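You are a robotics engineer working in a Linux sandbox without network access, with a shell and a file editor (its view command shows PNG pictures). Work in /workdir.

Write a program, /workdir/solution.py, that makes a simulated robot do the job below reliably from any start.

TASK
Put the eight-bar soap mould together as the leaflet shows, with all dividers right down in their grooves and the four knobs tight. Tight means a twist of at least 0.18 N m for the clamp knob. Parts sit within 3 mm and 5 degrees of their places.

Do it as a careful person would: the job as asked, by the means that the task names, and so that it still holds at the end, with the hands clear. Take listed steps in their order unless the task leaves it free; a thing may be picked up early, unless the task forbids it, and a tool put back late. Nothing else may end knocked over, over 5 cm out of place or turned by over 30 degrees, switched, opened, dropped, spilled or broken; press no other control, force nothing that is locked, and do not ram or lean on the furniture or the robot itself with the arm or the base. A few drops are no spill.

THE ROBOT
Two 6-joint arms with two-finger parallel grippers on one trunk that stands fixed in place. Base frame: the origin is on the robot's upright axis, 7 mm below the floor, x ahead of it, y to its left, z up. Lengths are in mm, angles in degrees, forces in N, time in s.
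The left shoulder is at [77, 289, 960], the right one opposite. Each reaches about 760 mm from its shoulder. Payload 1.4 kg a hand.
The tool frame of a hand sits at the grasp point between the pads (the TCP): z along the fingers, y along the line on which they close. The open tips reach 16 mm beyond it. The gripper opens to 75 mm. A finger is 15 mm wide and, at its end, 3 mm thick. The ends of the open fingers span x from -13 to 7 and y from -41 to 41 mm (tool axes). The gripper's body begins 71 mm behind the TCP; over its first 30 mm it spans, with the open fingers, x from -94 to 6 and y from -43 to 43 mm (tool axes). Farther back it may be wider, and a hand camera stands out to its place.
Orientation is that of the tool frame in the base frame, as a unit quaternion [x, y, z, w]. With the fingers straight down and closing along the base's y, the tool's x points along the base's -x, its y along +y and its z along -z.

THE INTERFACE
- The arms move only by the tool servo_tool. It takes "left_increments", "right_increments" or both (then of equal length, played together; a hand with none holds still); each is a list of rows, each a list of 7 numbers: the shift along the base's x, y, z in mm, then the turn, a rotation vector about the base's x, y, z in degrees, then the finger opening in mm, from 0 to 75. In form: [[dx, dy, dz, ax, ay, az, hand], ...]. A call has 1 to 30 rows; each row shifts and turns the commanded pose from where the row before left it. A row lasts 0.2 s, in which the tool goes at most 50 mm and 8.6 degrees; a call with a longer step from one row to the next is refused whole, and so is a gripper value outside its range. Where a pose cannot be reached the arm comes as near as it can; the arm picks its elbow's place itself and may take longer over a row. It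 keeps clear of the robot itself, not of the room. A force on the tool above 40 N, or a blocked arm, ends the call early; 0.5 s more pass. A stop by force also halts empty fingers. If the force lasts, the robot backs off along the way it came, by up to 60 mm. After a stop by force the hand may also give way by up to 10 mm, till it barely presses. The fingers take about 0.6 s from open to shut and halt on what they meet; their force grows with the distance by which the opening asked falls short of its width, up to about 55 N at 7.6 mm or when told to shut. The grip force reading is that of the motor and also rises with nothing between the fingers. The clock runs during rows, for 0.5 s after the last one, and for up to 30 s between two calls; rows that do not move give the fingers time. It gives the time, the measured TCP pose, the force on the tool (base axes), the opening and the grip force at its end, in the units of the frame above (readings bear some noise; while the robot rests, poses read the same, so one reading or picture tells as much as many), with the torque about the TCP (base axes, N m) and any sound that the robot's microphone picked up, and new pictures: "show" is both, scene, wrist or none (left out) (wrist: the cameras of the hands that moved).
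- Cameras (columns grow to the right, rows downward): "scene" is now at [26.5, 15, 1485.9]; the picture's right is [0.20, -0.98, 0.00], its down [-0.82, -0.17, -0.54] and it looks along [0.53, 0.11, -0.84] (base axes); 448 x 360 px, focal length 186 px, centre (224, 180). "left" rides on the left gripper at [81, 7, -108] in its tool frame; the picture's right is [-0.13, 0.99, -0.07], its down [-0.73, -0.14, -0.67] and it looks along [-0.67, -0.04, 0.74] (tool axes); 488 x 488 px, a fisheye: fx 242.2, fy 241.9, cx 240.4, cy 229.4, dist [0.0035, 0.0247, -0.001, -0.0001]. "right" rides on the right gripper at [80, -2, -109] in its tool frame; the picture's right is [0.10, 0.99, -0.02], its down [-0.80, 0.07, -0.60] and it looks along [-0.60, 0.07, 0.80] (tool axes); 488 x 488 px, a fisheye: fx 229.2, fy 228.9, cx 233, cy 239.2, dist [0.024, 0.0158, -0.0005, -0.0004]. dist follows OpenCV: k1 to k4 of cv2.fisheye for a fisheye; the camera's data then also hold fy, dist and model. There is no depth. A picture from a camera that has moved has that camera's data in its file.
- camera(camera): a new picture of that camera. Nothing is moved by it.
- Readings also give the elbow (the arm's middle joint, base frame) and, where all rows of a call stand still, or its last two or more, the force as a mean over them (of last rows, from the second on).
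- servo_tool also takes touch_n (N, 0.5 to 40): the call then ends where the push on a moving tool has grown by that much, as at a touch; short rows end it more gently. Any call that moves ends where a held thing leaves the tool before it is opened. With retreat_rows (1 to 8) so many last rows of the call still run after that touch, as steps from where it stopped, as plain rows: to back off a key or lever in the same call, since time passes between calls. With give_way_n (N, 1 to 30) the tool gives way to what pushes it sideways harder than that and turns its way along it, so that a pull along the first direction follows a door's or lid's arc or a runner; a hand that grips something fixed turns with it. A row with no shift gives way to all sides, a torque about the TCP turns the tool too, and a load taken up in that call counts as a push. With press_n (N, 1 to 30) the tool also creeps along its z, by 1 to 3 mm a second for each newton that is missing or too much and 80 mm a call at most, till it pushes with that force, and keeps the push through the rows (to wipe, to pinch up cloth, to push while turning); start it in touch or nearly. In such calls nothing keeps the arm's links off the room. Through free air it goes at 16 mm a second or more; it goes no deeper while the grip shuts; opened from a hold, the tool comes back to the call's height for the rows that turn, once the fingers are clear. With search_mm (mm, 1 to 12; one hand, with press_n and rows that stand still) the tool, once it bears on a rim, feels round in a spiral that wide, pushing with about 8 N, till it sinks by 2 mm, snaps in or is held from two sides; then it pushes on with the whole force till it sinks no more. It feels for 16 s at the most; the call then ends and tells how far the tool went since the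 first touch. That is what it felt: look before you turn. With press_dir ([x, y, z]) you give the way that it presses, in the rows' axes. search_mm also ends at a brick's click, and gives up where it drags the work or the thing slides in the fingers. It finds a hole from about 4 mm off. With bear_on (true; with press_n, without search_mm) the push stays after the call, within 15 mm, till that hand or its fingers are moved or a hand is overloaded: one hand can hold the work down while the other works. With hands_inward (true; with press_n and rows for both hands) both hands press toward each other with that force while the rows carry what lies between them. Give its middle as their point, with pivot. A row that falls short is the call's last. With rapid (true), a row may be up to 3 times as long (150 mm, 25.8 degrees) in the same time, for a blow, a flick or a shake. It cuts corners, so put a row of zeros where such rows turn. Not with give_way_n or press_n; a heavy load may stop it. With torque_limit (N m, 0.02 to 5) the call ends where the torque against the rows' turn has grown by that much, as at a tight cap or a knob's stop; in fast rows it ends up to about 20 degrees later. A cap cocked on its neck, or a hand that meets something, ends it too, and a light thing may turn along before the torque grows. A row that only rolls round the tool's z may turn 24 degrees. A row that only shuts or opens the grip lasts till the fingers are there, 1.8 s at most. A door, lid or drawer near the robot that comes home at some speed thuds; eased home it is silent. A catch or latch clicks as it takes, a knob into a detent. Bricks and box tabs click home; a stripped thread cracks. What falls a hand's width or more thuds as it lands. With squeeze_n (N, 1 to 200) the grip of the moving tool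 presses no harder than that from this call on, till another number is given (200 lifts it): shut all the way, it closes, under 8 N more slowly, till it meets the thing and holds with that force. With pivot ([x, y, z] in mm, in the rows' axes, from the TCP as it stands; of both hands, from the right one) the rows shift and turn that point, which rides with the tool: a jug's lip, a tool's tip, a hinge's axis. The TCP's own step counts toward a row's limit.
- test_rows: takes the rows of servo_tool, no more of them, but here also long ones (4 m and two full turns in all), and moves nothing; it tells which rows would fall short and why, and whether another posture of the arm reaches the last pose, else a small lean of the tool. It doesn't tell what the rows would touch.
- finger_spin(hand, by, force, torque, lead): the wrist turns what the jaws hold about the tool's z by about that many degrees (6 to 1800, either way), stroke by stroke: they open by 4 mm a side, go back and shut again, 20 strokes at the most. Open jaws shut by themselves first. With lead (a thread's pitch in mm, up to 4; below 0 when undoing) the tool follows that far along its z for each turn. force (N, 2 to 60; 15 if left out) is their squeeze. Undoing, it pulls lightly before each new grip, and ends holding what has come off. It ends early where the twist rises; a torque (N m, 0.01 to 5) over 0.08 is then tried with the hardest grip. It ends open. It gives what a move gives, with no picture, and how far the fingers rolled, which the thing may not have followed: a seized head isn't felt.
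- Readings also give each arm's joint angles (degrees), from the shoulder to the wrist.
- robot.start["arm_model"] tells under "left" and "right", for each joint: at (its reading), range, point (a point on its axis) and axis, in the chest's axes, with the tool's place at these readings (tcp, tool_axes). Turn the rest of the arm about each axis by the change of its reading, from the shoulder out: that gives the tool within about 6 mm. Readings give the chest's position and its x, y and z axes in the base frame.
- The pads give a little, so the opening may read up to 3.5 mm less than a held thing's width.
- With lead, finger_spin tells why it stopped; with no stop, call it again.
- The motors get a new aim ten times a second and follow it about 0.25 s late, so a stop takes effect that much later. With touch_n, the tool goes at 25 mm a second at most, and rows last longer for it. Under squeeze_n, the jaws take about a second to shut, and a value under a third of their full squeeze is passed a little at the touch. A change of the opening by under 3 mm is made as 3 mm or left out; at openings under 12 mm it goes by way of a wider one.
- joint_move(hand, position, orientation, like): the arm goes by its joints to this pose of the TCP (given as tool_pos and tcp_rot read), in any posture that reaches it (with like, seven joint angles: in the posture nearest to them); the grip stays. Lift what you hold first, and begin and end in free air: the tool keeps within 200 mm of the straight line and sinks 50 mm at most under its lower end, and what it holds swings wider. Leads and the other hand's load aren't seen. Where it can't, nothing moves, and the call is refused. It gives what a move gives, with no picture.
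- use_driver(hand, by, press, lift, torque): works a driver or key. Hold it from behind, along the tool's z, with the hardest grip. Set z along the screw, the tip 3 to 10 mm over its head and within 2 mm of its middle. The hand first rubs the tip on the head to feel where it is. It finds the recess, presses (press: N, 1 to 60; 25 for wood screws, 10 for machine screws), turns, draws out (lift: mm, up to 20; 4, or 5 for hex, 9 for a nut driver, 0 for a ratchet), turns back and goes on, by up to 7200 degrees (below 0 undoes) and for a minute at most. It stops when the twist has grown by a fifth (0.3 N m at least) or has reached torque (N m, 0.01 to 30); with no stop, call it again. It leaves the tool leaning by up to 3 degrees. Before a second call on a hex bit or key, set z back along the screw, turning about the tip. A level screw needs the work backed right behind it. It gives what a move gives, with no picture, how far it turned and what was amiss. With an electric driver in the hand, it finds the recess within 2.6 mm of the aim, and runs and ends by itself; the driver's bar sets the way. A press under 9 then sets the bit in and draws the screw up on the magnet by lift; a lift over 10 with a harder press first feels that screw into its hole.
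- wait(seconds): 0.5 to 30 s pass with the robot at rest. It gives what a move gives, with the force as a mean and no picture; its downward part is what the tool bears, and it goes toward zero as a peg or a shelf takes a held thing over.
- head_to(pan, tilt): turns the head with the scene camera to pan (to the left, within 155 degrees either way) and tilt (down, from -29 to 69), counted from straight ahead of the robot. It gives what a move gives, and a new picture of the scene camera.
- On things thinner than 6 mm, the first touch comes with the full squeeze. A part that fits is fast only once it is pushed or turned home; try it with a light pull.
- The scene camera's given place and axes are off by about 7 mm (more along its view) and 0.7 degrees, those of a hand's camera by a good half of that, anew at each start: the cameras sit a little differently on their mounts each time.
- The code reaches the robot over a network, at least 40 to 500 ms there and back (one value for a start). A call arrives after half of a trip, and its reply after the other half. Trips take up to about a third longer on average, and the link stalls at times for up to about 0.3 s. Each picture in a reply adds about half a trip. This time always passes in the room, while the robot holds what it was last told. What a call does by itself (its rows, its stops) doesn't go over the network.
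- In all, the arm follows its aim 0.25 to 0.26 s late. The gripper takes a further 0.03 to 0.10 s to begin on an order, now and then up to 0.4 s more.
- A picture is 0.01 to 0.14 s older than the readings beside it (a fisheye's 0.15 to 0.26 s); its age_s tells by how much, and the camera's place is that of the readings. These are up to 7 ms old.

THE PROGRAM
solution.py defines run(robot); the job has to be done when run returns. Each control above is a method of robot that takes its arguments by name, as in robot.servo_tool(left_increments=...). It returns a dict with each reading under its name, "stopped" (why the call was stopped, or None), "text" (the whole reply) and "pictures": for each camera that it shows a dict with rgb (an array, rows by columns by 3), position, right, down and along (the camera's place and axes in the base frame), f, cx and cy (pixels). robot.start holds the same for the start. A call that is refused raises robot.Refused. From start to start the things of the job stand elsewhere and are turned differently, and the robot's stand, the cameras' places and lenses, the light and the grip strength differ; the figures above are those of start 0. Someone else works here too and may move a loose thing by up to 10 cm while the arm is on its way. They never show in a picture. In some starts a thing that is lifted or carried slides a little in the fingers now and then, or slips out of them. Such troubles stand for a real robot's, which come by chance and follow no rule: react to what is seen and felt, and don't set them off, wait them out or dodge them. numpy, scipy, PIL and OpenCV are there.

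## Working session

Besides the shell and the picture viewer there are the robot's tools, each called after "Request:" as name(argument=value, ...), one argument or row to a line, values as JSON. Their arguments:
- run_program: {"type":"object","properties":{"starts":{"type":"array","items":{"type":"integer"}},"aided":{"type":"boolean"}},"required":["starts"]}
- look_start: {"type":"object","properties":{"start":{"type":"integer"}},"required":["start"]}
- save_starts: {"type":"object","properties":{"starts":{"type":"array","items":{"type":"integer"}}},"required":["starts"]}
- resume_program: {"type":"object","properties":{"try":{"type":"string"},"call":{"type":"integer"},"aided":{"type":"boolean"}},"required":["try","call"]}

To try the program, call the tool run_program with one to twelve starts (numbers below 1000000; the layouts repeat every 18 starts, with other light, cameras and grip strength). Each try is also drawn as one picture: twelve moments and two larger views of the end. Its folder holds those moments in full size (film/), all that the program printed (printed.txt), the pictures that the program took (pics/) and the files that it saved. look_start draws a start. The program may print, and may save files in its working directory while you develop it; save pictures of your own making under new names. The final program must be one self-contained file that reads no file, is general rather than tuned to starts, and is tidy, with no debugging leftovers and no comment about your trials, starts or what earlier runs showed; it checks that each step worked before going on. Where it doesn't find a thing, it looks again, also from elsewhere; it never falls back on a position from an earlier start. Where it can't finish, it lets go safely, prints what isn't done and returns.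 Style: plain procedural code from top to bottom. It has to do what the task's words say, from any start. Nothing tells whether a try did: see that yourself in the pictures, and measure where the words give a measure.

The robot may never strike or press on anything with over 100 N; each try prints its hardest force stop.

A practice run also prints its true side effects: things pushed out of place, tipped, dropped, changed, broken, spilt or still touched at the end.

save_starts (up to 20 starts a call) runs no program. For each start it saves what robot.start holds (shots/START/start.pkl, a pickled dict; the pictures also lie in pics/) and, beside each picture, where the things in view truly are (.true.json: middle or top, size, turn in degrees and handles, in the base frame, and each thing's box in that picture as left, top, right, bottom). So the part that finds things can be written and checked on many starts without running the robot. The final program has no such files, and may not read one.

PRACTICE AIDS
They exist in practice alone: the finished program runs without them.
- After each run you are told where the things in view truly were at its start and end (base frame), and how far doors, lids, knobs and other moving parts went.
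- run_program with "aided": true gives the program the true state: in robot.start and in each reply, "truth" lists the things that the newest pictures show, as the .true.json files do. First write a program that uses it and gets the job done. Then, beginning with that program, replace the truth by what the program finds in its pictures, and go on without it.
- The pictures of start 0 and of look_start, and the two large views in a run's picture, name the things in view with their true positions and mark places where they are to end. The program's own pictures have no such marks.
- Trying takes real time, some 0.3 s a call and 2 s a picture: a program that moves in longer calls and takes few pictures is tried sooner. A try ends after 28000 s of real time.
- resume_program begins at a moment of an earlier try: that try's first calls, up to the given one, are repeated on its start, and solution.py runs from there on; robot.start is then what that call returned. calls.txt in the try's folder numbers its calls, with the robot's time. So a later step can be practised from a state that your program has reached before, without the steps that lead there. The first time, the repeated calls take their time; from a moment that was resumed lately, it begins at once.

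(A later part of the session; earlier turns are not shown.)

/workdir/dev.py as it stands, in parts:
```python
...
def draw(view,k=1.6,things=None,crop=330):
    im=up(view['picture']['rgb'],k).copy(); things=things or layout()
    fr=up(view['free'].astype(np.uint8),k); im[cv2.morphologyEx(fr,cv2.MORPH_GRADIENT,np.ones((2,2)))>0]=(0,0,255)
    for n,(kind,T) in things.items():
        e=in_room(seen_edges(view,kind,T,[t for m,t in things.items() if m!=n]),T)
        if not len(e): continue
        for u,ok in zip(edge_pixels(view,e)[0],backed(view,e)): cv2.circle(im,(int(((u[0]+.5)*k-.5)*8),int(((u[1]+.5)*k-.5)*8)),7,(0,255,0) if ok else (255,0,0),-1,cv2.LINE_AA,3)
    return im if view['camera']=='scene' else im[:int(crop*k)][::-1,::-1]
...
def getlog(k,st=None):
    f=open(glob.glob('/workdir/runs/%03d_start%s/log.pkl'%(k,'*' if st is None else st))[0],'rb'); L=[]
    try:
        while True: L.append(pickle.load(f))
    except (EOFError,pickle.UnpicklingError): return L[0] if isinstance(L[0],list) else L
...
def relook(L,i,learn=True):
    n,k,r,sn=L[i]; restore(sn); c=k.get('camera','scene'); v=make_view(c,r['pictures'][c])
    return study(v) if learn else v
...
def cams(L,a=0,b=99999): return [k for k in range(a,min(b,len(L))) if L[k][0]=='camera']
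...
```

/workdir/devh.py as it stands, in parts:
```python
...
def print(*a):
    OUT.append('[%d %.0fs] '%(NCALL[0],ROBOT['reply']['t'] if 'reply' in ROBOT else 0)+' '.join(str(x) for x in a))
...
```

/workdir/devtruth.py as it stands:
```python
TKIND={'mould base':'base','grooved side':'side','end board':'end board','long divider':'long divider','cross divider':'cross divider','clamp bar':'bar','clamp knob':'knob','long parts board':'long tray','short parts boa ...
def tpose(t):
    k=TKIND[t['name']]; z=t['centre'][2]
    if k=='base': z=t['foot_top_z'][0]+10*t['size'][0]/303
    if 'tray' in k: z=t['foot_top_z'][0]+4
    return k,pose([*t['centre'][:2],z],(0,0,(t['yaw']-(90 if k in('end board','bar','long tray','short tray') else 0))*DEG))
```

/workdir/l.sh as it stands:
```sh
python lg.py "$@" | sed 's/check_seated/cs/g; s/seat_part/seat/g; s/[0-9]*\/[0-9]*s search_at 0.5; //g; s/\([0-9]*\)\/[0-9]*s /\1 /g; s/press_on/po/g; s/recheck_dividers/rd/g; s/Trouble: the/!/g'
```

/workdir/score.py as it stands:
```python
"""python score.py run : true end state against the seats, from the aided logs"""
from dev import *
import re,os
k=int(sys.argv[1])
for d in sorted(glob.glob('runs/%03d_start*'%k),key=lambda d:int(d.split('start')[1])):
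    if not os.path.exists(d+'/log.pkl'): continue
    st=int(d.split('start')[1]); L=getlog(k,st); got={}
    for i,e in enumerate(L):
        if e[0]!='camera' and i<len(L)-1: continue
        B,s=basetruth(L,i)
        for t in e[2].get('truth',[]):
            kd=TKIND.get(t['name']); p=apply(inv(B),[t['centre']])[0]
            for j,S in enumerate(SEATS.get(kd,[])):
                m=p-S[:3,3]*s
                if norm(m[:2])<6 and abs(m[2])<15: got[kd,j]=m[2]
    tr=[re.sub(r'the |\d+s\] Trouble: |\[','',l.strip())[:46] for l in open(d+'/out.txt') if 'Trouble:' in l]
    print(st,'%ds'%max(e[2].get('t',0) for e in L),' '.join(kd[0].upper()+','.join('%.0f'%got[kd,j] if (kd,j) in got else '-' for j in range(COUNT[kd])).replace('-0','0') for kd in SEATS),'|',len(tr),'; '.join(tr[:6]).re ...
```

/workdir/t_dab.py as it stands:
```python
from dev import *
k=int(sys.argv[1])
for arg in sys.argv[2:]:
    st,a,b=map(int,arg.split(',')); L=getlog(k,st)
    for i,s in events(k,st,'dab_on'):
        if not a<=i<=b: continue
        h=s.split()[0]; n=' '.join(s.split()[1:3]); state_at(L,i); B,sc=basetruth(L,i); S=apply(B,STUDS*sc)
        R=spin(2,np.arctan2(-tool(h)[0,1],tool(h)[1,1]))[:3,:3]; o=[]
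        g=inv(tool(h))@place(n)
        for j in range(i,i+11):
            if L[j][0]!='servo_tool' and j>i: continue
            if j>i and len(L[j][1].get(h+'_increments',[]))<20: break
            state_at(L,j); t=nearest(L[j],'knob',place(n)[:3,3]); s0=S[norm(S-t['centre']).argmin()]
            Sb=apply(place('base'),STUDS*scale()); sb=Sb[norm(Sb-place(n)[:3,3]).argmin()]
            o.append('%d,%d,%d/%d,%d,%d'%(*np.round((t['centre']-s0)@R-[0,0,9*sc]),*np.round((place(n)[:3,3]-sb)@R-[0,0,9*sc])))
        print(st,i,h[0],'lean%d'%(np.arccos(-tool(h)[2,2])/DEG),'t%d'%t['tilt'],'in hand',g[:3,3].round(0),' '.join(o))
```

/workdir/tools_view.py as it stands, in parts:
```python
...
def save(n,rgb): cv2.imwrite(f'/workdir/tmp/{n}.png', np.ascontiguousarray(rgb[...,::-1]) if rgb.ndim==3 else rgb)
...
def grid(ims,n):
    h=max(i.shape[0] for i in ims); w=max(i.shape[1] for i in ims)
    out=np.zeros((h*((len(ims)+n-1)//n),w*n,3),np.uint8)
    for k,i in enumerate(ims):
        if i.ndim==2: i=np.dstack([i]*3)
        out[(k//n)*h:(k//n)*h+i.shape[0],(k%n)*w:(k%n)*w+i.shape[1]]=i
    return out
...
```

Request:
run_program(
  starts=[52,38,42,45,39,53,36,37,41,43,44,46],
  aided=true,
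)

```text
start 52: the program ran to its end; ended at 2477 s after 1094 calls; force stops 0; side effects: none; picture: runs/019_start52/film.png
truly, at the start (base frame, mm): mould base middle [477.0, 84.0, 782.0], turned 173.0 degrees; grooved side middle [506.0, 397.0, 768.0], turned -171.0 degrees; clamp bar middle [510.0, 531.0, 750.0], turned 93.0 degrees; grooved side middle [502.0, 347.0, 768.0], turned -170.0 degrees; clamp bar middle [512.0, 478.0, 750.0], turned 96.0 degrees; long divider middle [514.0, 434.0, 767.0], turned -168.0 degrees; end board middle [505.0, -109.0, 768.0], turned 82.0 degrees; end board middle [499.0, -153.0, 768.0], turned 82.0 degrees; cross divider middle [490.0, -178.0, 767.0], turned 169.0 degrees; cross divider middle [488.0, -260.0, 767.0], turned 165.0 degrees; cross divider middle [478.0, -301.0, 767.0], turned 175.0 degrees; clamp knob middle [377.0, -66.0, 754.0], turned 172.0 degrees; clamp knob middle [383.0, -128.0, 754.0], turned -38.0 degrees; clamp knob middle [343.0, -214.0, 754.0], turned -178.0 degrees; clamp knob middle [357.0, -272.0, 754.0], turned 101.0 degrees; short parts board middle [462.0, -191.0, 748.0], turned -98.0 degrees
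truly, at the end (base frame, mm): mould base middle [496.0, 126.0, 782.0], turned 141.0 degrees; grooved side middle [437.0, 55.0, 780.0], turned -39.0 degrees; clamp bar middle [598.0, 43.0, 808.0], turned 141.0 degrees; grooved side middle [554.0, 198.0, 780.0], turned 141.0 degrees; clamp bar middle [395.0, 211.0, 808.0], turned 141.0 degrees; long divider middle [495.0, 127.0, 780.0], turned 141.0 degrees; end board middle [585.0, 53.0, 780.0], turned 141.0 degrees; end board middle [407.0, 200.0, 780.0], turned -39.0 degrees; cross divider middle [539.0, 91.0, 780.0], turned -129.0 degrees; cross divider middle [496.0, 127.0, 780.0], turned -129.0 degrees; cross divider middle [452.0, 162.0, 780.0], turned -129.0 degrees; clamp knob middle [453.0, 281.0, 823.0], turned 8.0 degrees; clamp knob middle [336.0, 139.0, 823.0], turned 90.0 degrees; clamp knob middle [343.0, -214.0, 754.0], turned -178.0 degrees; clamp knob middle [539.0, -28.0, 823.0], turned -163.0 degrees; long parts board middle [514.0, 435.0, 748.0], turned -87.0 degrees
[1094 2477s] Not done: 1 x knob
[1094 2477s] real 3724 cpu 198

start 38: the program ran to its end; ended at 2779 s after 1081 calls; force stops 0; side effects: none; picture: runs/019_start38/film.png
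truly, at the start (base frame, mm): mould base middle [338.0, 20.0, 781.0], turned -83.0 degrees; grooved side middle [329.0, 319.0, 768.0], turned -179.0 degrees; clamp bar middle [326.0, 448.0, 752.0], turned 86.0 degrees; grooved side middle [335.0, 268.0, 768.0], turned 179.0 degrees; clamp bar middle [338.0, 392.0, 752.0], turned 89.0 degrees; long divider middle [337.0, 351.0, 768.0], turned 179.0 degrees; end board middle [372.0, -184.0, 768.0], turned 106.0 degrees; end board middle [383.0, -224.0, 768.0], turned 106.0 degrees; cross divider middle [394.0, -264.0, 768.0], turned -164.0 degrees; cross divider middle [405.0, -303.0, 768.0], turned -164.0 degrees; cross divider middle [416.0, -343.0, 768.0], turned 29.0 degrees; clamp knob middle [246.0, -206.0, 755.0], turned 64.0 degrees; clamp knob middle [257.0, -276.0, 755.0], turned -148.0 degrees; clamp knob middle [287.0, -312.0, 755.0], turned 150.0 degrees; clamp knob middle [276.0, -417.0, 751.0], turned -70.0 degrees; long parts board middle [337.0, 352.0, 751.0], turned -91.0 degrees
truly, at the end (base frame, mm): mould base middle [336.0, 17.0, 781.0], turned -83.0 degrees; grooved side middle [420.0, 28.0, 780.0], turned 97.0 degrees; clamp bar middle [350.0, -103.0, 806.0], turned 96.0 degrees; grooved side middle [251.0, 8.0, 780.0], turned -83.0 degrees; clamp bar middle [322.0, 138.0, 806.0], turned 96.0 degrees; long divider middle [336.0, 18.0, 779.0], turned 97.0 degrees; end board middle [348.0, -89.0, 780.0], turned 97.0 degrees; end board middle [323.0, 124.0, 780.0], turned -83.0 degrees; cross divider middle [341.0, -34.0, 780.0], turned -173.0 degrees; cross divider middle [336.0, 18.0, 780.0], turned -173.0 degrees; cross divider middle [330.0, 69.0, 779.0], turned 7.0 degrees; clamp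 knob middle [407.0, 148.0, 820.0], turned -50.0 degrees; clamp knob middle [434.0, -94.0, 820.0], turned -27.0 degrees; clamp knob middle [237.0, 129.0, 820.0], turned 72.0 degrees; clamp knob middle [264.0, -114.0, 820.0], turned -43.0 degrees; long parts board middle [337.0, 352.0, 751.0], turned -91.0 degrees
[1081 2778s] real 5152 cpu 222

start 42: the program ran to its end; ended at 2757 s after 1092 calls; force stops 0; side effects: none; picture: runs/019_start42/film.png
truly, at the start (base frame, mm): mould base middle [475.0, 10.0, 780.0], turned -98.0 degrees; grooved side middle [492.0, 264.0, 766.0], turned 172.0 degrees; clamp bar middle [510.0, 418.0, 747.0], turned 76.0 degrees; grooved side middle [494.0, 210.0, 766.0], turned 167.0 degrees; clamp bar middle [514.0, 357.0, 747.0], turned 82.0 degrees; long divider middle [499.0, 309.0, 765.0], turned 172.0 degrees; end board middle [447.0, -197.0, 766.0], turned 82.0 degrees; end board middle [440.0, -243.0, 766.0], turned 82.0 degrees; cross divider middle [434.0, -288.0, 765.0], turned 172.0 degrees; cross divider middle [416.0, -315.0, 765.0], turned 170.0 degrees; cross divider middle [412.0, -362.0, 765.0], turned 175.0 degrees; clamp knob middle [321.0, -190.0, 751.0], turned 20.0 degrees; clamp knob middle [298.0, -244.0, 751.0], turned -95.0 degrees; clamp knob middle [292.0, -313.0, 751.0], turned -96.0 degrees; clamp knob middle [263.0, -359.0, 751.0], turned -166.0 degrees; short parts board middle [403.0, -282.0, 746.0], turned -98.0 degrees
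truly, at the end (base frame, mm): mould base middle [435.0, 13.0, 780.0], turned -98.0 degrees; grooved side middle [530.0, 0.0, 778.0], turned 82.0 degrees; clamp bar middle [417.0, -121.0, 808.0], turned 82.0 degrees; grooved side middle [341.0, 26.0, 778.0], turned -98.0 degrees; clamp bar middle [455.0, 147.0, 808.0], turned 82.0 degrees; long divider middle [435.0, 13.0, 778.0], turned 82.0 degrees; end board middle [451.0, 131.0, 778.0], turned -98.0 degrees; end board middle [419.0, -105.0, 778.0], turned 82.0 degrees; cross divider middle [428.0, -44.0, 778.0], turned 172.0 degrees; cross divider middle [435.0, 13.0, 778.0], turned 172.0 degrees; cross divider middle [443.0, 70.0, 778.0], turned 172.0 degrees; clamp knob middle [324.0, -108.0, 822.0], turned -102.0 degrees; clamp knob middle [511.0, -134.0, 822.0], turned 130.0 degrees; clamp knob middle [547.0, 134.0, 822.0], turned 119.0 degrees; clamp knob middle [360.0, 159.0, 822.0], turned -13.0 degrees; short parts board middle [403.0, -281.0, 746.0], turned -98.0 degrees
[1092 2757s] real 4267 cpu 222

start 45: the program ran to its end; ended at 2512 s after 1024 calls; force stops 0; side effects: none; picture: runs/019_start45/film.png
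truly, at the start (base frame, mm): mould base middle [458.0, 121.0, 787.0], turned -178.0 degrees; grooved side middle [447.0, 370.0, 773.0], turned -176.0 degrees; clamp bar middle [424.0, 528.0, 756.0], turned 83.0 degrees; grooved side middle [462.0, 322.0, 773.0], turned -2.0 degrees; clamp bar middle [441.0, 456.0, 756.0], turned 94.0 degrees; long divider middle [444.0, 413.0, 773.0], turned -176.0 degrees; end board middle [516.0, -100.0, 773.0], turned 98.0 degrees; end board middle [522.0, -143.0, 773.0], turned 98.0 degrees; cross divider middle [528.0, -186.0, 773.0], turned -157.0 degrees; cross divider middle [535.0, -229.0, 773.0], turned -172.0 degrees; cross divider middle [541.0, -254.0, 773.0], turned -170.0 degrees; clamp knob middle [388.0, -134.0, 760.0], turned 146.0 degrees; clamp knob middle [404.0, -183.0, 760.0], turned -137.0 degrees; clamp knob middle [418.0, -225.0, 760.0], turned -145.0 degrees; clamp knob middle [402.0, -271.0, 760.0], turned -12.0 degrees; long parts board middle [444.0, 414.0, 755.0], turned -86.0 degrees
truly, at the end (base frame, mm): mould base middle [439.0, 153.0, 787.0], turned -180.0 degrees; grooved side middle [438.0, 243.0, 785.0], turned -180.0 degrees; clamp bar middle [568.0, 153.0, 813.0], turned -180.0 degrees; grooved side middle [439.0, 62.0, 785.0], turned 0.0 degrees; clamp bar middle [311.0, 152.0, 813.0], turned 0.0 degrees; long divider middle [438.0, 153.0, 785.0], turned -180.0 degrees; end board middle [326.0, 152.0, 785.0], turned 0.0 degrees; end board middle [552.0, 153.0, 785.0], turned -180.0 degrees; cross divider middle [384.0, 152.0, 786.0], turned -90.0 degrees; cross divider middle [438.0, 153.0, 786.0], turned -90.0 degrees; cross divider middle [493.0, 153.0, 786.0], turned -89.0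 degrees; clamp knob middle [311.0, 62.0, 827.0], turned 18.0 degrees; clamp knob middle [310.0, 242.0, 827.0], turned 107.0 degrees; clamp knob middle [568.0, 64.0, 827.0], turned 104.0 degrees; clamp knob middle [567.0, 244.0, 827.0], turned -161.0 degrees; long parts board middle [444.0, 414.0, 755.0], turned -87.0 degrees
[1024 2512s] real 4218 cpu 156

start 39: the program ran to its end; ended at 3600 s after 1293 calls; force stops 0; side effects: bm knob3 is still touched; picture: runs/019_start39/film.png
truly, at the start (base frame, mm): mould base middle [466.0, 141.0, 790.0], turned -82.0 degrees; grooved side middle [409.0, 399.0, 776.0], turned -172.0 degrees; clamp bar middle [360.0, 546.0, 758.0], turned 94.0 degrees; grooved side middle [414.0, 357.0, 776.0], turned -175.0 degrees; clamp bar middle [395.0, 494.0, 758.0], turned 96.0 degrees; long divider middle [399.0, 449.0, 776.0], turned -174.0 degrees; end board middle [505.0, -97.0, 776.0], turned 97.0 degrees; end board middle [514.0, -140.0, 776.0], turned 97.0 degrees; cross divider middle [518.0, -166.0, 776.0], turned -171.0 degrees; cross divider middle [525.0, -210.0, 776.0], turned -171.0 degrees; cross divider middle [532.0, -254.0, 776.0], turned -171.0 degrees; clamp knob middle [355.0, -111.0, 762.0], turned 176.0 degrees; clamp knob middle [391.0, -148.0, 762.0], turned -19.0 degrees; clamp knob middle [379.0, -221.0, 762.0], turned -34.0 degrees; clamp knob middle [401.0, -275.0, 762.0], turned -68.0 degrees; long parts board middle [399.0, 450.0, 757.0], turned -84.0 degrees
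truly, at the end (base frame, mm): mould base middle [422.0, 156.0, 790.0], turned -85.0 degrees; grooved side middle [329.0, 148.0, 789.0], turned -85.0 degrees; clamp bar middle [433.0, 24.0, 817.0], turned 95.0 degrees; grooved side middle [515.0, 163.0, 789.0], turned 95.0 degrees; clamp bar middle [410.0, 287.0, 817.0], turned 95.0 degrees; long divider middle [422.0, 155.0, 788.0], turned 95.0 degrees; end board middle [432.0, 39.0, 789.0], turned 95.0 degrees; end board middle [411.0, 271.0, 789.0], turned -85.0 degrees; cross divider middle [422.0, 155.0, 788.0], turned -175.0 degrees; cross divider middle [427.0, 99.0, 788.0], turned -175.0 degrees; cross divider middle [416.0, 211.0, 788.0], turned 5.0 degrees; clamp knob middle [503.0, 295.0, 832.0], turned -163.0 degrees; clamp knob middle [342.0, 16.0, 832.0], turned 18.0 degrees; clamp knob middle [526.0, 32.0, 832.0], turned 4.0 degrees; clamp knob middle [319.0, 279.0, 832.0], turned -21.0 degrees; long parts board middle [399.0, 450.0, 757.0], turned -84.0 degrees
[0]: raise KeyboardInterrupt
                             ^^^^^^^^^^^^^^^^^^^^^^^
KeyboardInterrupt

[1293 3598s] real 7359 cpu 196

start 53: the program ran to its end; ended at 2231 s after 975 calls; force stops 0; side effects: none; picture: runs/019_start53/film.png
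truly, at the start (base frame, mm): mould base middle [540.0, 152.0, 781.0], turned -81.0 degrees; grooved side middle [455.0, 459.0, 769.0], turned -180.0 degrees; clamp bar middle [465.0, 591.0, 752.0], turned 90.0 degrees; grooved side middle [453.0, 415.0, 769.0], turned -179.0 degrees; clamp bar middle [477.0, 536.0, 752.0], turned 96.0 degrees; long divider middle [472.0, 490.0, 768.0], turned 179.0 degrees; end board middle [509.0, -51.0, 769.0], turned 105.0 degrees; end board middle [519.0, -90.0, 769.0], turned 105.0 degrees; cross divider middle [520.0, -115.0, 768.0], turned -164.0 degrees; cross divider middle [539.0, -168.0, 768.0], turned -165.0 degrees; cross divider middle [549.0, -207.0, 768.0], turned -165.0 degrees; clamp knob middle [374.0, -67.0, 756.0], turned -156.0 degrees; clamp knob middle [407.0, -154.0, 756.0], turned -52.0 degrees; clamp knob middle [423.0, -203.0, 756.0], turned -119.0 degrees; clamp knob middle [396.0, -223.0, 752.0], turned 169.0 degrees; long parts board middle [465.0, 504.0, 751.0], turned -90.0 degrees
truly, at the end (base frame, mm): mould base middle [480.0, 172.0, 781.0], turned -89.0 degrees; grooved side middle [564.0, 172.0, 780.0], turned 91.0 degrees; clamp bar middle [480.0, 53.0, 806.0], turned 90.0 degrees; grooved side middle [396.0, 171.0, 780.0], turned -89.0 degrees; clamp bar middle [478.0, 291.0, 806.0], turned 90.0 degrees; long divider middle [480.0, 171.0, 779.0], turned 91.0 degrees; end board middle [481.0, 67.0, 780.0], turned 91.0 degrees; end board middle [479.0, 276.0, 780.0], turned -89.0 degrees; cross divider middle [480.0, 121.0, 779.0], turned -179.0 degrees; cross divider middle [480.0, 171.0, 779.0], turned 1.0 degrees; cross divider middle [479.0, 222.0, 780.0], turned 1.0 degrees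; clamp knob middle [398.0, 53.0, 819.0], turned 53.0 degrees; clamp knob middle [562.0, 292.0, 819.0], turned 1.0 degrees; clamp knob middle [396.0, 290.0, 819.0], turned 130.0 degrees; long parts board middle [465.0, 503.0, 751.0], turned -90.0 degrees
[975 2230s] real 4089 cpu 146

start 36: the program ran to its end; ended at 2031 s after 823 calls; force stops 0; side effects: none; picture: runs/019_start36/film.png
truly, at the start (base frame, mm): mould base middle [423.0, 66.0, 791.0], turned -88.0 degrees; grooved side middle [404.0, 344.0, 777.0], turned -162.0 degrees; clamp bar middle [396.0, 487.0, 760.0], turned -73.0 degrees; grooved side middle [418.0, 302.0, 777.0], turned -162.0 degrees; clamp bar middle [377.0, 426.0, 760.0], turned -77.0 degrees; long divider middle [391.0, 385.0, 777.0], turned -162.0 degrees; end board middle [476.0, -158.0, 777.0], turned 98.0 degrees; end board middle [482.0, -201.0, 777.0], turned 98.0 degrees; cross divider middle [490.0, -259.0, 777.0], turned -175.0 degrees; cross divider middle [495.0, -287.0, 777.0], turned -172.0 degrees; cross divider middle [488.0, -318.0, 777.0], turned -169.0 degrees; clamp knob middle [308.0, -156.0, 757.0], turned 25.0 degrees; clamp knob middle [369.0, -229.0, 764.0], turned -92.0 degrees; clamp knob middle [373.0, -281.0, 764.0], turned 162.0 degrees; clamp knob middle [357.0, -353.0, 764.0], turned -157.0 degrees; short parts board middle [458.0, -248.0, 759.0], turned -82.0 degrees
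truly, at the end (base frame, mm): mould base middle [423.0, 67.0, 791.0], turned -88.0 degrees; grooved side middle [513.0, 69.0, 789.0], turned 92.0 degrees; clamp bar middle [428.0, -62.0, 817.0], turned -88.0 degrees; grooved side middle [332.0, 63.0, 789.0], turned -88.0 degrees; clamp bar middle [418.0, 195.0, 817.0], turned -88.0 degrees; long divider middle [422.0, 66.0, 789.0], turned 92.0 degrees; end board middle [427.0, -47.0, 790.0], turned 92.0 degrees; end board middle [418.0, 178.0, 790.0], turned -88.0 degrees; cross divider middle [424.0, 11.0, 789.0], turned -178.0 degrees; cross divider middle [420.0, 120.0, 789.0], turned -178.0 degrees; cross divider middle [422.0, 66.0, 790.0], turned -178.0 degrees; clamp knob middle [338.0, -65.0, 831.0], turned 87.0 degrees; clamp knob middle [328.0, 191.0, 831.0], turned 64.0 degrees; clamp knob middle [517.0, -58.0, 831.0], turned -98.0 degrees; clamp knob middle [508.0, 198.0, 831.0], turned 76.0 degrees; long parts board middle [390.0, 386.0, 759.0], turned -72.0 degrees
[823 2031s] real 3402 cpu 164

start 37: the program ran to its end; ended at 2218 s after 801 calls; force stops 0; side effects: none; picture: runs/019_start37/film.png
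truly, at the start (base frame, mm): mould base middle [430.0, 41.0, 787.0], turned 76.0 degrees; grooved side middle [566.0, 286.0, 774.0], turned -1.0 degrees; clamp bar middle [538.0, 446.0, 757.0], turned 97.0 degrees; grooved side middle [529.0, 243.0, 774.0], turned -179.0 degrees; clamp bar middle [520.0, 375.0, 757.0], turned 90.0 degrees; long divider middle [536.0, 337.0, 774.0], turned 178.0 degrees; end board middle [504.0, -187.0, 774.0], turned 80.0 degrees; end board middle [497.0, -228.0, 774.0], turned -101.0 degrees; cross divider middle [467.0, -261.0, 774.0], turned 154.0 degrees; cross divider middle [483.0, -311.0, 774.0], turned 170.0 degrees; cross divider middle [487.0, -338.0, 774.0], turned 169.0 degrees; clamp knob middle [376.0, -161.0, 761.0], turned 126.0 degrees; clamp knob middle [352.0, -195.0, 761.0], turned -55.0 degrees; clamp knob middle [359.0, -283.0, 761.0], turned 73.0 degrees; clamp knob middle [266.0, -326.0, 753.0], turned -42.0 degrees; short parts board middle [461.0, -264.0, 756.0], turned -100.0 degrees
truly, at the end (base frame, mm): mould base middle [429.0, 42.0, 787.0], turned 76.0 degrees; grooved side middle [344.0, 62.0, 786.0], turned -104.0 degrees; clamp bar middle [400.0, -79.0, 813.0], turned 77.0 degrees; grooved side middle [514.0, 21.0, 786.0], turned 76.0 degrees; clamp bar middle [459.0, 163.0, 813.0], turned 76.0 degrees; long divider middle [428.0, 42.0, 785.0], turned 76.0 degrees; end board middle [403.0, -65.0, 786.0], turned 77.0 degrees; end board middle [454.0, 148.0, 786.0], turned -104.0 degrees; cross divider middle [416.0, -10.0, 786.0], turned 166.0 degrees; cross divider middle [441.0, 93.0, 785.0], turned 166.0 degrees; cross divider middle [428.0, 42.0, 786.0], turned 166.0 degrees; clamp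 knob middle [315.0, -58.0, 826.0], turned -2.0 degrees; clamp knob middle [543.0, 142.0, 826.0], turned 163.0 degrees; clamp knob middle [484.0, -99.0, 826.0], turned -95.0 degrees; clamp knob middle [374.0, 183.0, 826.0], turned -152.0 degrees; short parts board middle [462.0, -264.0, 756.0], turned -100.0 degrees
[801 2218s] real 3769 cpu 137

start 41: the program ran to its end; ended at 2171 s after 910 calls; force stops 0; side effects: none; picture: runs/019_start41/film.png
truly, at the start (base frame, mm): mould base middle [471.0, 150.0, 774.0], turned -91.0 degrees; grooved side middle [440.0, 413.0, 761.0], turned 169.0 degrees; clamp bar middle [404.0, 575.0, 743.0], turned -106.0 degrees; grooved side middle [440.0, 364.0, 761.0], turned 166.0 degrees; clamp bar middle [444.0, 504.0, 743.0], turned 85.0 degrees; long divider middle [449.0, 455.0, 760.0], turned 169.0 degrees; end board middle [490.0, -78.0, 761.0], turned 93.0 degrees; end board middle [552.0, -27.0, 753.0], turned -89.0 degrees; cross divider middle [508.0, -144.0, 760.0], turned -170.0 degrees; cross divider middle [498.0, -206.0, 760.0], turned -177.0 degrees; cross divider middle [500.0, -248.0, 760.0], turned -177.0 degrees; clamp knob middle [346.0, -98.0, 747.0], turned 36.0 degrees; clamp knob middle [438.0, -123.0, 747.0], turned 136.0 degrees; clamp knob middle [348.0, -143.0, 747.0], turned -5.0 degrees; clamp knob middle [381.0, -281.0, 747.0], turned -120.0 degrees; long parts board middle [449.0, 456.0, 742.0], turned -101.0 degrees
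truly, at the end (base frame, mm): mould base middle [439.0, 169.0, 774.0], turned -91.0 degrees; grooved side middle [527.0, 167.0, 772.0], turned 88.0 degrees; clamp bar middle [441.0, 295.0, 799.0], turned -91.0 degrees; grooved side middle [350.0, 172.0, 772.0], turned -91.0 degrees; clamp bar middle [435.0, 44.0, 799.0], turned 88.0 degrees; long divider middle [439.0, 169.0, 772.0], turned -91.0 degrees; end board middle [437.0, 59.0, 772.0], turned 88.0 degrees; end board middle [442.0, 280.0, 772.0], turned -92.0 degrees; cross divider middle [438.0, 116.0, 772.0], turned 178.0 degrees; cross divider middle [439.0, 169.0, 772.0], turned 178.0 degrees; cross divider middle [440.0, 223.0, 772.0], turned -2.0 degrees; clamp knob middle [348.0, 46.0, 814.0], turned 176.0 degrees; clamp knob middle [523.0, 42.0, 813.0], turned -164.0 degrees; clamp knob middle [354.0, 297.0, 813.0], turned -35.0 degrees; clamp knob middle [530.0, 293.0, 813.0], turned -88.0 degrees; long parts board middle [449.0, 456.0, 742.0], turned -101.0 degrees
[910 2171s] real 3733 cpu 156

start 43: the program ran to its end; ended at 2881 s after 1018 calls; force stops 0; side effects: none; picture: runs/019_start43/film.png
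truly, at the start (base frame, mm): mould base middle [377.0, 251.0, 791.0], turned -74.0 degrees; grooved side middle [297.0, 530.0, 778.0], turned 171.0 degrees; clamp bar middle [320.0, 662.0, 762.0], turned 79.0 degrees; grooved side middle [287.0, 496.0, 778.0], turned 169.0 degrees; clamp bar middle [311.0, 615.0, 762.0], turned 79.0 degrees; long divider middle [303.0, 576.0, 778.0], turned 169.0 degrees; end board middle [458.0, 91.0, 778.0], turned -75.0 degrees; end board middle [447.0, 38.0, 778.0], turned 115.0 degrees; cross divider middle [471.0, 7.0, 778.0], turned -167.0 degrees; cross divider middle [488.0, -35.0, 778.0], turned -163.0 degrees; cross divider middle [487.0, -95.0, 778.0], turned -168.0 degrees; clamp knob middle [353.0, 42.0, 766.0], turned -167.0 degrees; clamp knob middle [343.0, -24.0, 766.0], turned 137.0 degrees; clamp knob middle [371.0, -60.0, 766.0], turned 108.0 degrees; clamp knob middle [340.0, -149.0, 759.0], turned -62.0 degrees; short parts board middle [442.0, -21.0, 761.0], turned -78.0 degrees
truly, at the end (base frame, mm): mould base middle [375.0, 254.0, 791.0], turned -75.0 degrees; grooved side middle [293.0, 232.0, 790.0], turned -75.0 degrees; clamp bar middle [344.0, 370.0, 816.0], turned 105.0 degrees; grooved side middle [457.0, 276.0, 790.0], turned 105.0 degrees; clamp bar middle [406.0, 138.0, 816.0], turned 105.0 degrees; long divider middle [375.0, 254.0, 789.0], turned 105.0 degrees; end board middle [348.0, 356.0, 790.0], turned -75.0 degrees; end board middle [402.0, 152.0, 790.0], turned 105.0 degrees; cross divider middle [362.0, 303.0, 790.0], turned -165.0 degrees; cross divider middle [388.0, 205.0, 789.0], turned -165.0 degrees; cross divider middle [375.0, 254.0, 789.0], turned -165.0 degrees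; clamp knob middle [325.0, 117.0, 829.0], turned 82.0 degrees; clamp knob middle [487.0, 160.0, 829.0], turned 42.0 degrees; clamp knob middle [425.0, 391.0, 829.0], turned 129.0 degrees; clamp knob middle [263.0, 348.0, 829.0], turned -64.0 degrees; long parts board middle [303.0, 577.0, 761.0], turned -101.0 degrees
[1018 2880s] real 5358 cpu 150

start 44: the program ran to its end; ended at 2029 s after 883 calls; force stops 0; side effects: none; picture: runs/019_start44/film.png
truly, at the start (base frame, mm): mould base middle [511.0, 107.0, 786.0], turned -98.0 degrees; grooved side middle [493.0, 386.0, 772.0], turned 172.0 degrees; clamp bar middle [510.0, 535.0, 754.0], turned 91.0 degrees; grooved side middle [487.0, 342.0, 772.0], turned 172.0 degrees; clamp bar middle [518.0, 467.0, 754.0], turned 79.0 degrees; long divider middle [499.0, 429.0, 772.0], turned 172.0 degrees; end board middle [469.0, -104.0, 772.0], turned 81.0 degrees; end board middle [462.0, -147.0, 772.0], turned 81.0 degrees; cross divider middle [455.0, -191.0, 772.0], turned 171.0 degrees; cross divider middle [449.0, -234.0, 772.0], turned 171.0 degrees; cross divider middle [442.0, -278.0, 772.0], turned -24.0 degrees; clamp knob middle [313.0, -77.0, 759.0], turned 120.0 degrees; clamp knob middle [340.0, -117.0, 759.0], turned -86.0 degrees; clamp knob middle [304.0, -217.0, 759.0], turned -164.0 degrees; clamp knob middle [303.0, -260.0, 759.0], turned 107.0 degrees; long parts board middle [499.0, 430.0, 753.0], turned -98.0 degrees
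truly, at the end (base frame, mm): mould base middle [445.0, 112.0, 786.0], turned -97.0 degrees; grooved side middle [536.0, 101.0, 785.0], turned 83.0 degrees; clamp bar middle [460.0, 241.0, 813.0], turned 83.0 degrees; grooved side middle [354.0, 122.0, 785.0], turned -97.0 degrees; clamp bar middle [430.0, -17.0, 813.0], turned 84.0 degrees; long divider middle [445.0, 111.0, 784.0], turned 83.0 degrees; end board middle [458.0, 225.0, 785.0], turned -97.0 degrees; end board middle [432.0, -2.0, 785.0], turned 84.0 degrees; cross divider middle [439.0, 57.0, 784.0], turned 173.0 degrees; cross divider middle [451.0, 166.0, 784.0], turned -6.0 degrees; cross divider middle [445.0, 111.0, 784.0], turned -6.0 degrees; clamp knob middle [369.0, 251.0, 827.0], turned -60.0 degrees; clamp knob middle [340.0, -7.0, 827.0], turned 155.0 degrees; clamp knob middle [550.0, 231.0, 827.0], turned -34.0 degrees; clamp knob middle [520.0, -27.0, 827.0], turned -118.0 degrees; long parts board middle [499.0, 430.0, 753.0], turned -98.0 degrees
[883 2029s] real 3428 cpu 148

start 46: the program ran to its end; ended at 3360 s after 1193 calls; force stops 0; side effects: none; picture: runs/019_start46/film.png
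truly, at the start (base frame, mm): mould base middle [393.0, 152.0, 796.0], turned -7.0 degrees; grooved side middle [436.0, 398.0, 781.0], turned -175.0 degrees; clamp bar middle [356.0, 550.0, 762.0], turned -94.0 degrees; grooved side middle [442.0, 349.0, 781.0], turned 2.0 degrees; clamp bar middle [447.0, 492.0, 762.0], turned 84.0 degrees; long divider middle [431.0, 425.0, 781.0], turned -175.0 degrees; end board middle [471.0, -45.0, 781.0], turned 94.0 degrees; end board middle [475.0, -91.0, 781.0], turned 94.0 degrees; cross divider middle [478.0, -138.0, 781.0], turned -176.0 degrees; cross divider middle [476.0, -172.0, 781.0], turned -175.0 degrees; cross divider middle [498.0, -231.0, 781.0], turned -11.0 degrees; clamp knob middle [348.0, -48.0, 767.0], turned 21.0 degrees; clamp knob middle [327.0, -106.0, 767.0], turned -145.0 degrees; clamp knob middle [333.0, -171.0, 767.0], turned -92.0 degrees; clamp knob middle [340.0, -255.0, 767.0], turned -29.0 degrees; long parts board middle [426.0, 446.0, 761.0], turned -90.0 degrees
truly, at the end (base frame, mm): mould base middle [392.0, 152.0, 796.0], turned -7.0 degrees; grooved side middle [406.0, 248.0, 794.0], turned 173.0 degrees; clamp bar middle [528.0, 134.0, 824.0], turned -8.0 degrees; grooved side middle [381.0, 56.0, 794.0], turned -7.0 degrees; clamp bar middle [255.0, 170.0, 824.0], turned -7.0 degrees; long divider middle [393.0, 152.0, 794.0], turned 173.0 degrees; end board middle [273.0, 167.0, 794.0], turned -7.0 degrees; end board middle [513.0, 136.0, 794.0], turned 173.0 degrees; cross divider middle [335.0, 159.0, 794.0], turned -97.0 degrees; cross divider middle [451.0, 144.0, 794.0], turned -97.0 degrees; cross divider middle [393.0, 152.0, 794.0], turned 82.0 degrees; clamp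 knob middle [541.0, 230.0, 839.0], turned -93.0 degrees; clamp knob middle [244.0, 75.0, 839.0], turned -28.0 degrees; clamp knob middle [516.0, 39.0, 839.0], turned 8.0 degrees; clamp knob middle [269.0, 266.0, 839.0], turned 50.0 degrees; long parts board middle [426.0, 446.0, 761.0], turned -90.0 degrees
[1193 3360s] real 6189 cpu 174
```

```bash
cd /workdir && python score.py 19 | cut -c1-420; for s in 52 38 42 45 39 53 36 37 41 43 44 46; do echo -n "$s: "; grep -o "\] \(dab_on\|bear_on_tip\|tighten\)" runs/019_start$s/out.txt | cut -c3 | tr -d '\n'; echo -n " strokes "; awk '/\] tighten/{if(n)printf "%d ",n; n=0} /stroke/{n++} END{print n}' runs/019_start$s/out.txt; done
```

```text
36 2031s S0,0 E0,0 L0 C0,1,0 B0,0 K0,0,0,0 | 1 312 X gone
37 2218s S1,1 E1,1 L0 C1,1,0 B1,1 K1,1,1,1 | 0 
38 2778s S0,0 E0,0 L0 C0,1,1 B0,0 K1,1,1,1 | 4 445 bar gone; 639 knob did not go in; 683 knob did not go in; 693 there is no way to get a knob to its seat
39 3600s S0,0 E0,0 L0 C0,0,0 B0,0 K1,1,1,1 | 10 696 knob did not go in; 744 knob did not go in; 754 there is no way to get a knob to its seat; 828 knob did not go in; 1040 knob did not go in; 1084 knob did not go in
41 2170s S0,0 E0,0 L1 C1,1,1 B1,1 K1,1,2,1 | 1 774 arm does not reach that far
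42 2756s S0,0 E0,0 L1 C1,1,1 B1,1 K1,1,1,1 | 3 302 end board 2 is not in its seat; 336 there is no way to get a end board to its ; 354 there is no way to get a end board to its 
43 2880s S0,0 E0,0 L0 C1,0,0 B1,1 K1,1,1,1 | 7 690 knob did not go in; 736 knob did not go in; 746 there is no way to get a knob to its seat; 811 knob did not go in; 855 knob did not go in; 865 there is no way to get a knob to its seat
44 2029s S1,1 E1,1 L0 C0,0,0 B1,1 K1,1,1,1 | 0 
45 2511s S0,0 E0,0 L1 C2,2,2 B1,1 K1,1,1,1 | 1 683 knob did not go in
46 3359s S0,0 E0,0 L1 C1,1,1 B1,1 K1,1,1,1 | 11 326 bar 2 slipped out of fingers; 414 knob did not go in; 458 knob did not go in; 468 there is no way to get a knob to its seat; 531 knob did not go in; 689 knob did not go in
52 2476s S1,1 E1,1 L1 C1,1,1 B0,0 K-,1,1,1 | 13 969 there is no way to get a knob to its seat; 979 there is no way to get a knob to its seat; 989 there is no way to get a knob to its seat; 999 there is no way to get a knob to its seat; 1009 there is no way to get a knob to its seat; 1019 there is no way to get a knob to its seat
53 2230s S1,1 E1,1 L0 C1,0,0 B1,1 K1,1,1,1 | 2 693 fingers did not get round knob 3; 760 knob did not go in
52: dbtdbtdbbbbbt strokes 12 10 17
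38: dbtdbbbbbbdbbbbbbdbbbbbbdbbbbbbdbbbbbbdbbbbbbdbbbbbbdbbbbbbdbbtdbtdbbbbbt strokes 13 23 25 11
42: dbbbbbbdbtdbtdbtdbt strokes 11 11 12 17
45: dbbtdbbbbbbdbbbbbbdbbbbbbdbbbbbbdbbbbbbdbbbbbtdbbbbbtdbt strokes 11 11 20 11
39: dbtdbtdbbbbbbdbbbbbbdbbbbbbdbbbbbbdbbbbbbdbbbbbbdbbbbbbdbbbbbbdbbbbbbdbbbbbbdbbbbbbdbbbbbbdbbbbbbdbbbbbtdbbbbbbdbbbbbbdbbbbbbdbbbbbbdbbbbbbdbbbbbbdbbbbbbdbbbbbbdbbbbbbdbbbbbbdbbbbbbdbbbbbbdbbbbbbdbbbbbbdbbbbbbdbbbbbbdbbbt strokes 13 14 21 11
53: dbtdbtdbbbbbbdbbbbbbdbbbbbbdbbbbbbdbtdbbbbbt strokes 11 12 11 20
36: dbbbbtdbtdbtdbt strokes 11 14 10 10
37: dbbtdbtdbbbbbbdbbbbbtdbt strokes 12 11 13 11
41: dbtdbbbbbbdbbbbbbdbbtdbtdbt strokes 10 10 19 11
43: dbtdbtdbbtdbbbbbbdbbbbbbdbbbbbbdbbbbbbdbbbbbbdbbbbbbdbbbbbbdbbbbbbdbbbbbbdbbbbbbdbbbbbbdbbbbbbdbbbbbbdbbbbbbdbbbbbbdbbbbbbdbbbbbbdbbbbbbdbbbbbbdbbbbbbdbt strokes 16 12 12 13
44: dbtdbbtdbtdbbbbbbdbbbbbt strokes 10 10 17 12
46: dbbbbbbdbbbbbbdbbbbbbdbbbbbbdbbbbbbdbbbbbbdbbbbbbdbbbbbbdbbbbbbdbbbbbbdbbbbbbdbbbbbbdbbbbbbdbtdbbbbbbdbbbbbbdbbbbbbdbbbbbbdbbbbbbdbbbbbbdbbbbbbdbbbbbbdbbbbbbdbbbbbbdbbbbbbdbbbbbbdbbbbbbdbbbbbbdbbbbbbdbbbbbbdbtdbbtdbt strokes 15 13 20 12
```

```bash
cd /workdir && sed -i 's/range(i,i+11)/range(i,i+13)/; s/if j>i and len(L\[j\]\[1\].get(h+._increments.,\[\]))<20: break/if j>i and len(L[j][1].get(h+"_increments",[])) not in (9,30): break/; s/o.append(.%d,%d,%d\/%d,%d,%d.%/o.append(("T" if len(L[j][1].get(h+"_increments",[]))==9 else "")+"%d,%d,%d\/%d,%d,%d"%/' t_dab.py; python t_dab.py 19 38,580,640 39,640,700 43,640,700 46,360,415 46,640,690 45,630,690 53,700,761 2>&1 | cut -c1-230
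```

```text
38 604 r lean1 t5 in hand [ 0. -0. 12.] 1,1,5/0,0,6 0,1,-5/0,1,-4 -3,0,0/-1,1,1 0,1,-5/0,1,-3 0,-4,1/0,-3,1 4,0,1/3,0,1 -4,-2,0/-4,0,1
38 614 r lean1 t5 in hand [ 0. -0. 12.] 0,2,5/0,1,6 0,1,-5/0,0,-4 -1,1,-4/-1,1,-3 0,2,-4/-1,1,-3 0,-3,1/0,-3,1 5,0,1/4,-1,1 -8,0,0/-7,0,0
38 623 r lean1 t5 in hand [ 0. -0. 12.] 1,-1,5/0,-1,5 0,1,-5/-1,1,-4 -1,1,-4/-1,2,-4 -1,1,-4/-1,2,-3 1,-3,1/1,-2,1 4,-2,1/2,-1,2 -1,1,-4/-2,2,-3
38 633 r lean1 t5 in hand [ 0. -0. 12.] 2,1,4/1,1,5 1,1,-4/0,2,-3 -1,-2,0/-2,-1,1 0,1,-4/-1,2,-3 1,-4,1/1,-3,1 5,-2,1/5,-1,2 -5,-2,0/-5,0,1
39 657 l lean45 t0 in hand [-5.  0. -1.] 0,0,-6/3,1,10 0,0,-6/2,0,8 0,0,-6/2,0,8 0,0,-6/2,1,9 0,0,-6/2,1,8 0,0,-7/2,1,8 0,0,-7/1,0,7
39 669 l lean46 t0 in hand [-1.  0.  2.] 0,-1,-7/2,0,4 -1,-2,-7/2,-2,4 -1,-2,-7/1,-2,3 -1,-2,-7/1,0,4 -1,-2,-7/0,-1,3 -1,-2,-7/0,1,4 -1,-3,-7/0,-1,3
39 680 l lean45 t0 in hand [-1.  0.  2.] 0,1,-7/1,0,4 0,1,-7/1,-1,3 0,1,-7/0,-1,3 0,1,-7/1,-1,4 0,1,-7/0,0,4 0,1,-7/0,0,4 0,1,-7/-1,-1,3
39 690 l lean47 t0 in hand [0. 0. 3.] 0,1,-7/1,0,5 0,1,-7/1,-1,3 0,1,-7/0,-1,4 0,1,-7/0,-1,4 0,1,-7/0,-1,3 0,1,-7/0,0,4 0,1,-7/-1,-2,3
43 655 l lean1 t5 in hand [-2. -0.  9.] -2,-1,8/0,0,6 -1,0,-1/1,-1,-2 -4,-1,0/-1,-1,-2 -1,0,-2/1,0,-3 -3,-3,0/0,-4,-2 2,-1,1/4,-1,-1 -7,-1,0/-4,-2,-2
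43 665 l lean2 t4 in hand [-2. -0.  9.] -2,1,9/0,0,7 0,0,-1/1,-1,-2 -7,-1,0/-3,-2,-2 -1,1,-2/0,1,-3 -3,-5,0/-1,-5,-2 2,0,0/5,0,-1 -10,-3,-2/-8,-3,-4
43 674 l lean1 t4 in hand [-2. -0.  9.] -2,1,7/0,0,5 0,0,-1/1,-1,-2 -1,-1,-1/1,-1,-3 0,0,-1/2,-1,-2 -2,-2,0/0,-3,-1 0,0,-1/2,-1,-2 -4,-1,0/-1,-1,-2
43 684 l lean1 t4 in hand [-2. -0.  9.] -1,0,7/1,0,5 0,0,0/2,-1,-1 -5,-3,0/-2,-3,-2 -1,1,-1/1,0,-2 -4,-4,0/-2,-5,-2 1,0,0/3,-1,-2 -7,-2,0/-5,-2,-2
43 700 l lean1 t4 in hand [-2. -0.  9.] -2,-1,7/-1,0,6 -1,-1,-1/1,-1,-2 -3,0,0/-1,-1,-2 -1,1,-1/1,1,-2 -2,-5,0/-1,-5,-2 1,-2,0/2,-2,-1 -8,-2,0/-6,-3,-2
46 379 l lean0 t0 in hand [-1.  0. 12.] 2,0,9/1,0,7 2,0,1/2,-1,-1 -1,0,-1/-1,-1,-2 1,1,-1/0,0,-3 1,-3,1/0,-3,-1 4,-1,0/4,-1,-1 -4,1,1/-5,-1,-1
46 389 l lean1 t1 in hand [-1. -0. 12.] 0,0,8/-1,0,7 3,0,0/1,0,-1 -1,0,0/-2,-1,-2 0,2,-2/-1,2,-3 -2,-4,1/-2,-4,-2 6,-2,0/5,-1,-1 -6,-1,1/-6,-2,-1
46 398 l lean1 t0 in hand [-1. -0. 12.] 1,0,8/0,0,6 2,0,0/1,-1,-1 1,0,-1/0,-1,-2 1,0,-1/0,0,-2 0,-2,0/0,-2,-1 2,0,0/1,-1,-2 0,-1,0/-1,-1,-2
46 408 l lean0 t0 in hand [-1. -0. 12.] 1,1,8/0,0,6 3,-1,0/1,-1,-1 -3,-2,1/-3,-2,-1 1,2,-1/0,1,-2 1,-4,1/0,-4,-1 4,0,0/3,-1,-1 -6,0,1/-6,-1,-1
46 654 l lean0 t5 in hand [-1. -0.  6.] 1,-3,6/-1,-2,6 1,-1,-1/-1,0,-1 1,-1,-2/-2,0,-2 1,-1,-2/-1,0,-3 0,-4,1/-2,-2,0 5,-3,1/3,-1,0 -1,-1,-1/-3,0,-1
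46 664 l lean1 t5 in hand [-1. -0.  5.] 3,-2,7/0,-1,6 1,-1,-1/0,-1,-2 0,-1,-2/-3,0,-2 1,0,-2/-2,2,-3 0,-6,1/-2,-4,0 8,-2,1/5,0,1 -7,-3,0/-8,-1,-1
46 673 l lean0 t5 in hand [-1. -0.  5.] 1,1,8/0,0,7 0,1,-1/-1,0,-1 -1,1,-1/-1,0,-1 -1,1,-3/-1,0,-3 -1,0,-1/-2,-1,-2 1,1,1/1,1,0 -2,1,-1/-3,0,-2
46 683 l lean0 t5 in hand [-1. -0.  5.] 1,0,6/0,0,6 -1,1,-2/-1,0,-3 -1,0,-4/-2,-1,-3 -1,0,-4/-1,0,-3 -3,-2,0/-3,-2,1 4,2,1/3,1,1 -8,1,0/-8,0,0
45 647 l lean32 t1 in hand [ 7. -0. 10.] -1,-1,6/0,-1,6 -2,-1,-1/-1,-1,-1 -4,-1,1/-4,-1,0 -4,3,1/-3,2,0 -4,-1,1/-4,-2,0 0,0,-3/-1,0,-4 -12,-3,-5/-12,-3,-5
45 658 l lean32 t1 in hand [ 7. -0. 10.] 0,0,6/1,0,7 -1,0,-2/-1,0,-2 -6,1,0/-6,1,0 -4,4,1/-4,4,1 -3,-5,1/-4,-4,0 0,0,-4/-1,0,-3 -15,-4,-5/-15,-5,-5
45 667 l lean33 t1 in hand [ 7. -0. 10.] 0,1,6/1,1,6 0,0,-2/-1,-1,-2 -5,-1,1/-4,-1,0 -2,-1,-1/-2,-1,-1 -2,-2,0/-3,-1,0 0,0,-2/-1,-1,-2 -7,-1,0/-7,-1,0
45 677 l lean32 t1 in hand [ 7. -0. 10.] -1,1,7/0,1,7 -2,-1,-1/-1,-1,-1 -8,1,0/-6,0,0 -1,0,-2/-2,1,-3 -5,-2,0/-5,-3,0 0,0,-4/-1,-1,-4 -15,-5,-5/-14,-6,-6
53 725 l lean27 t2 in hand [ 9. -0. 14.] 0,0,6/-1,0,6 0,0,-4/-2,1,-3 -5,2,0/-4,1,0 -1,4,0/-2,4,0 -3,-2,0/-5,-2,0 0,0,-4/-1,-1,-4 -5,0,0/-6,0,0
53 735 l lean26 t4 in hand [ 9. -0. 14.] 0,-1,5/-1,0,6 0,0,-4/-2,-1,-3 -4,0,0/-6,0,0 -1,4,0/-3,4,1 -1,-3,0/-3,-3,0 4,1,0/2,1,1 -9,-1,0/-11,-1,-1
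53 744 l lean26 t11 in hand [ 9. -0. 14.] 3,-1,6/1,0,6 -1,-1,-4/-2,-1,-3 -1,-1,-4/-2,-1,-4 -1,3,0/-1,2,0 -1,-1,-4/-5,-1,-4 2,2,1/-1,2,1 -2,-1,-5/-4,-1,-3
53 754 l lean20 t6 in hand [ 8. -0. 15.] 1,-1,7/-1,0,6 0,-2,-4/-2,-1,-4 -2,-2,-2/-3,0,-2 -1,1,0/-3,3,0 0,-2,-3/-3,-1,-3 2,0,1/0,2,0 -8,-1,-1/-9,0,-1
```

```bash
cd /workdir && ./l.sh 19 39 636 670 lemn | sed 's/ bae.*\( kn3\)/\1/' | cut -c1-150 | head -24;  python t_dab.py 19 39,780,830 39,1000,1012 39,1120,1135 2>&1 | cut -c1-200; python -c "
from dev import *
L=getlog(19,39); c=cams(L,640,657); print(c); save('a',grid([draw(relook(L,i),1.2) for i in c[-6:]],3))"
```

```text
    #637 l kn2:0.45/75 kn4:0.72/69
    #639 l kn2:0.45/74 kn4:0.77/66
    #647 l kn4:0.72/69 kn2:0.41/41 held [1.4 -0. 13.7 0.1 -40.3 0.3] w30.7
647 seat l K2
    #649 l ba2:0.88/142 si1:0.78/72 en1:0.59/70 kn2:0.37/35 held [1.4 -0. 13.7 0.1 -40.3 0.3] w30.7
    #652 l ba2:0.71/112 si1:0.73/75 en1:0.60/67 kn2:0.27/30 held [-2.8 -0.1 -3.8 0.2 -43.7 0.3] w30.5
    #656 l ba2:0.66/120 si1:0.75/77 en1:0.64/69 kn2:0.27/26 held [-2.8 -0.1 -3.8 0.2 -43.7 0.3] w30.5
657 dab_on l K2 3.0
657 bear_on_tip l K2 m[2.4 2.4] [22.5 22.5]
658 bear_on_tip l K2 m[1.9 1.9] [22.7 22.7]
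659 bear_on_tip l K2 m[2.4 2.4] [22.7 22.7]
660 bear_on_tip l K2 m[2.2 2.2] [22.4 22.4]
661 bear_on_tip l K2 m[2.6 2.6] [22.2 22.2]
662 bear_on_tip l K2 m[2. 2.] [22. 22.]
    #665 l ba2:0.64/121 si1:0.79/76 en1:0.64/69 kn2:0.89/27 held [-2.1 -0.2 1.2 0.2 -45. 0.3] w30.5
    #667 l ba2:0.63/123 si1:0.82/77 en1:0.72/68 kn2:0.34/29 held [-2.1 -0.2 1.2 0.2 -45. 0.3] w30.5
669 dab_on l K2 4.2
669 bear_on_tip l K2 m[1.3 1.3] [18.1 18.1]
670 bear_on_tip l K2
39 788 l lean27 t2 in hand [ 1. -0.  9.] -6,0,5/-2,-1,4 -7,0,0/-3,1,-1 -13,4,-6/-11,4,-8 -8,3,0/-5,2,-2 -13,-4,-6/-8,-1,-7 T-21,-3,-8/-16,-1,-10 -5,1,0/-1,0,-2 -20,5,-12/-16,5,-14
39 800 l lean27 t2 in hand [ 1. -0.  9.] -7,-1,8/-1,1,6 -8,1,0/-3,3,-1 -19,1,-10/-13,4,-11 -13,6,-7/-9,5,-8 -9,-4,-1/-4,-2,-2 -2,0,-3/3,1,-4 -24,4,-12/-19,5,-14
39 810 l lean27 t1 in hand [ 1. -0.  9.] -4,-1,6/1,0,6 -8,2,-1/-4,2,-2 -19,2,-11/-13,5,-11 -9,2,-1/-6,2,-2 -10,0,-1/-5,1,-1 -7,-2,0/-3,-1,-1 -19,2,-11/-15,4,-13
39 821 l lean27 t2 in hand [ 1. -0.  9.] -4,0,5/1,1,5 -10,2,0/-5,3,-2 -21,2,-11/-16,5,-12 -16,7,-6/-12,6,-8 -12,-3,-7/-7,-1,-7 T-22,-3,-10/-17,-2,-11 -5,1,-1/-1,-1,-2 -24,0,-11/-20,2,-12
39 1004 l lean2 t2 in hand [-0.  0.  7.] -1,-1,5/-2,1,6 -1,0,-3/0,1,-2 -2,0,-2/-1,1,-1 -2,0,-3/0,1,-3 -4,-3,-1/-3,-3,0 0,-1,-3/1,0,-2 -6,-1,-1/-5,0,0
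39 1129 l lean2 t2 in hand [-1.  0. 10.] 0,1,6/-1,1,6 0,1,-4/0,1,-3 -4,-1,-1/-4,0,0 -1,3,0/-1,3,0 -2,-3,-1/-1,-3,0 3,1,0/4,-1,0 -8,-1,-1/-8,0,0
[647, 649, 652, 656]
```

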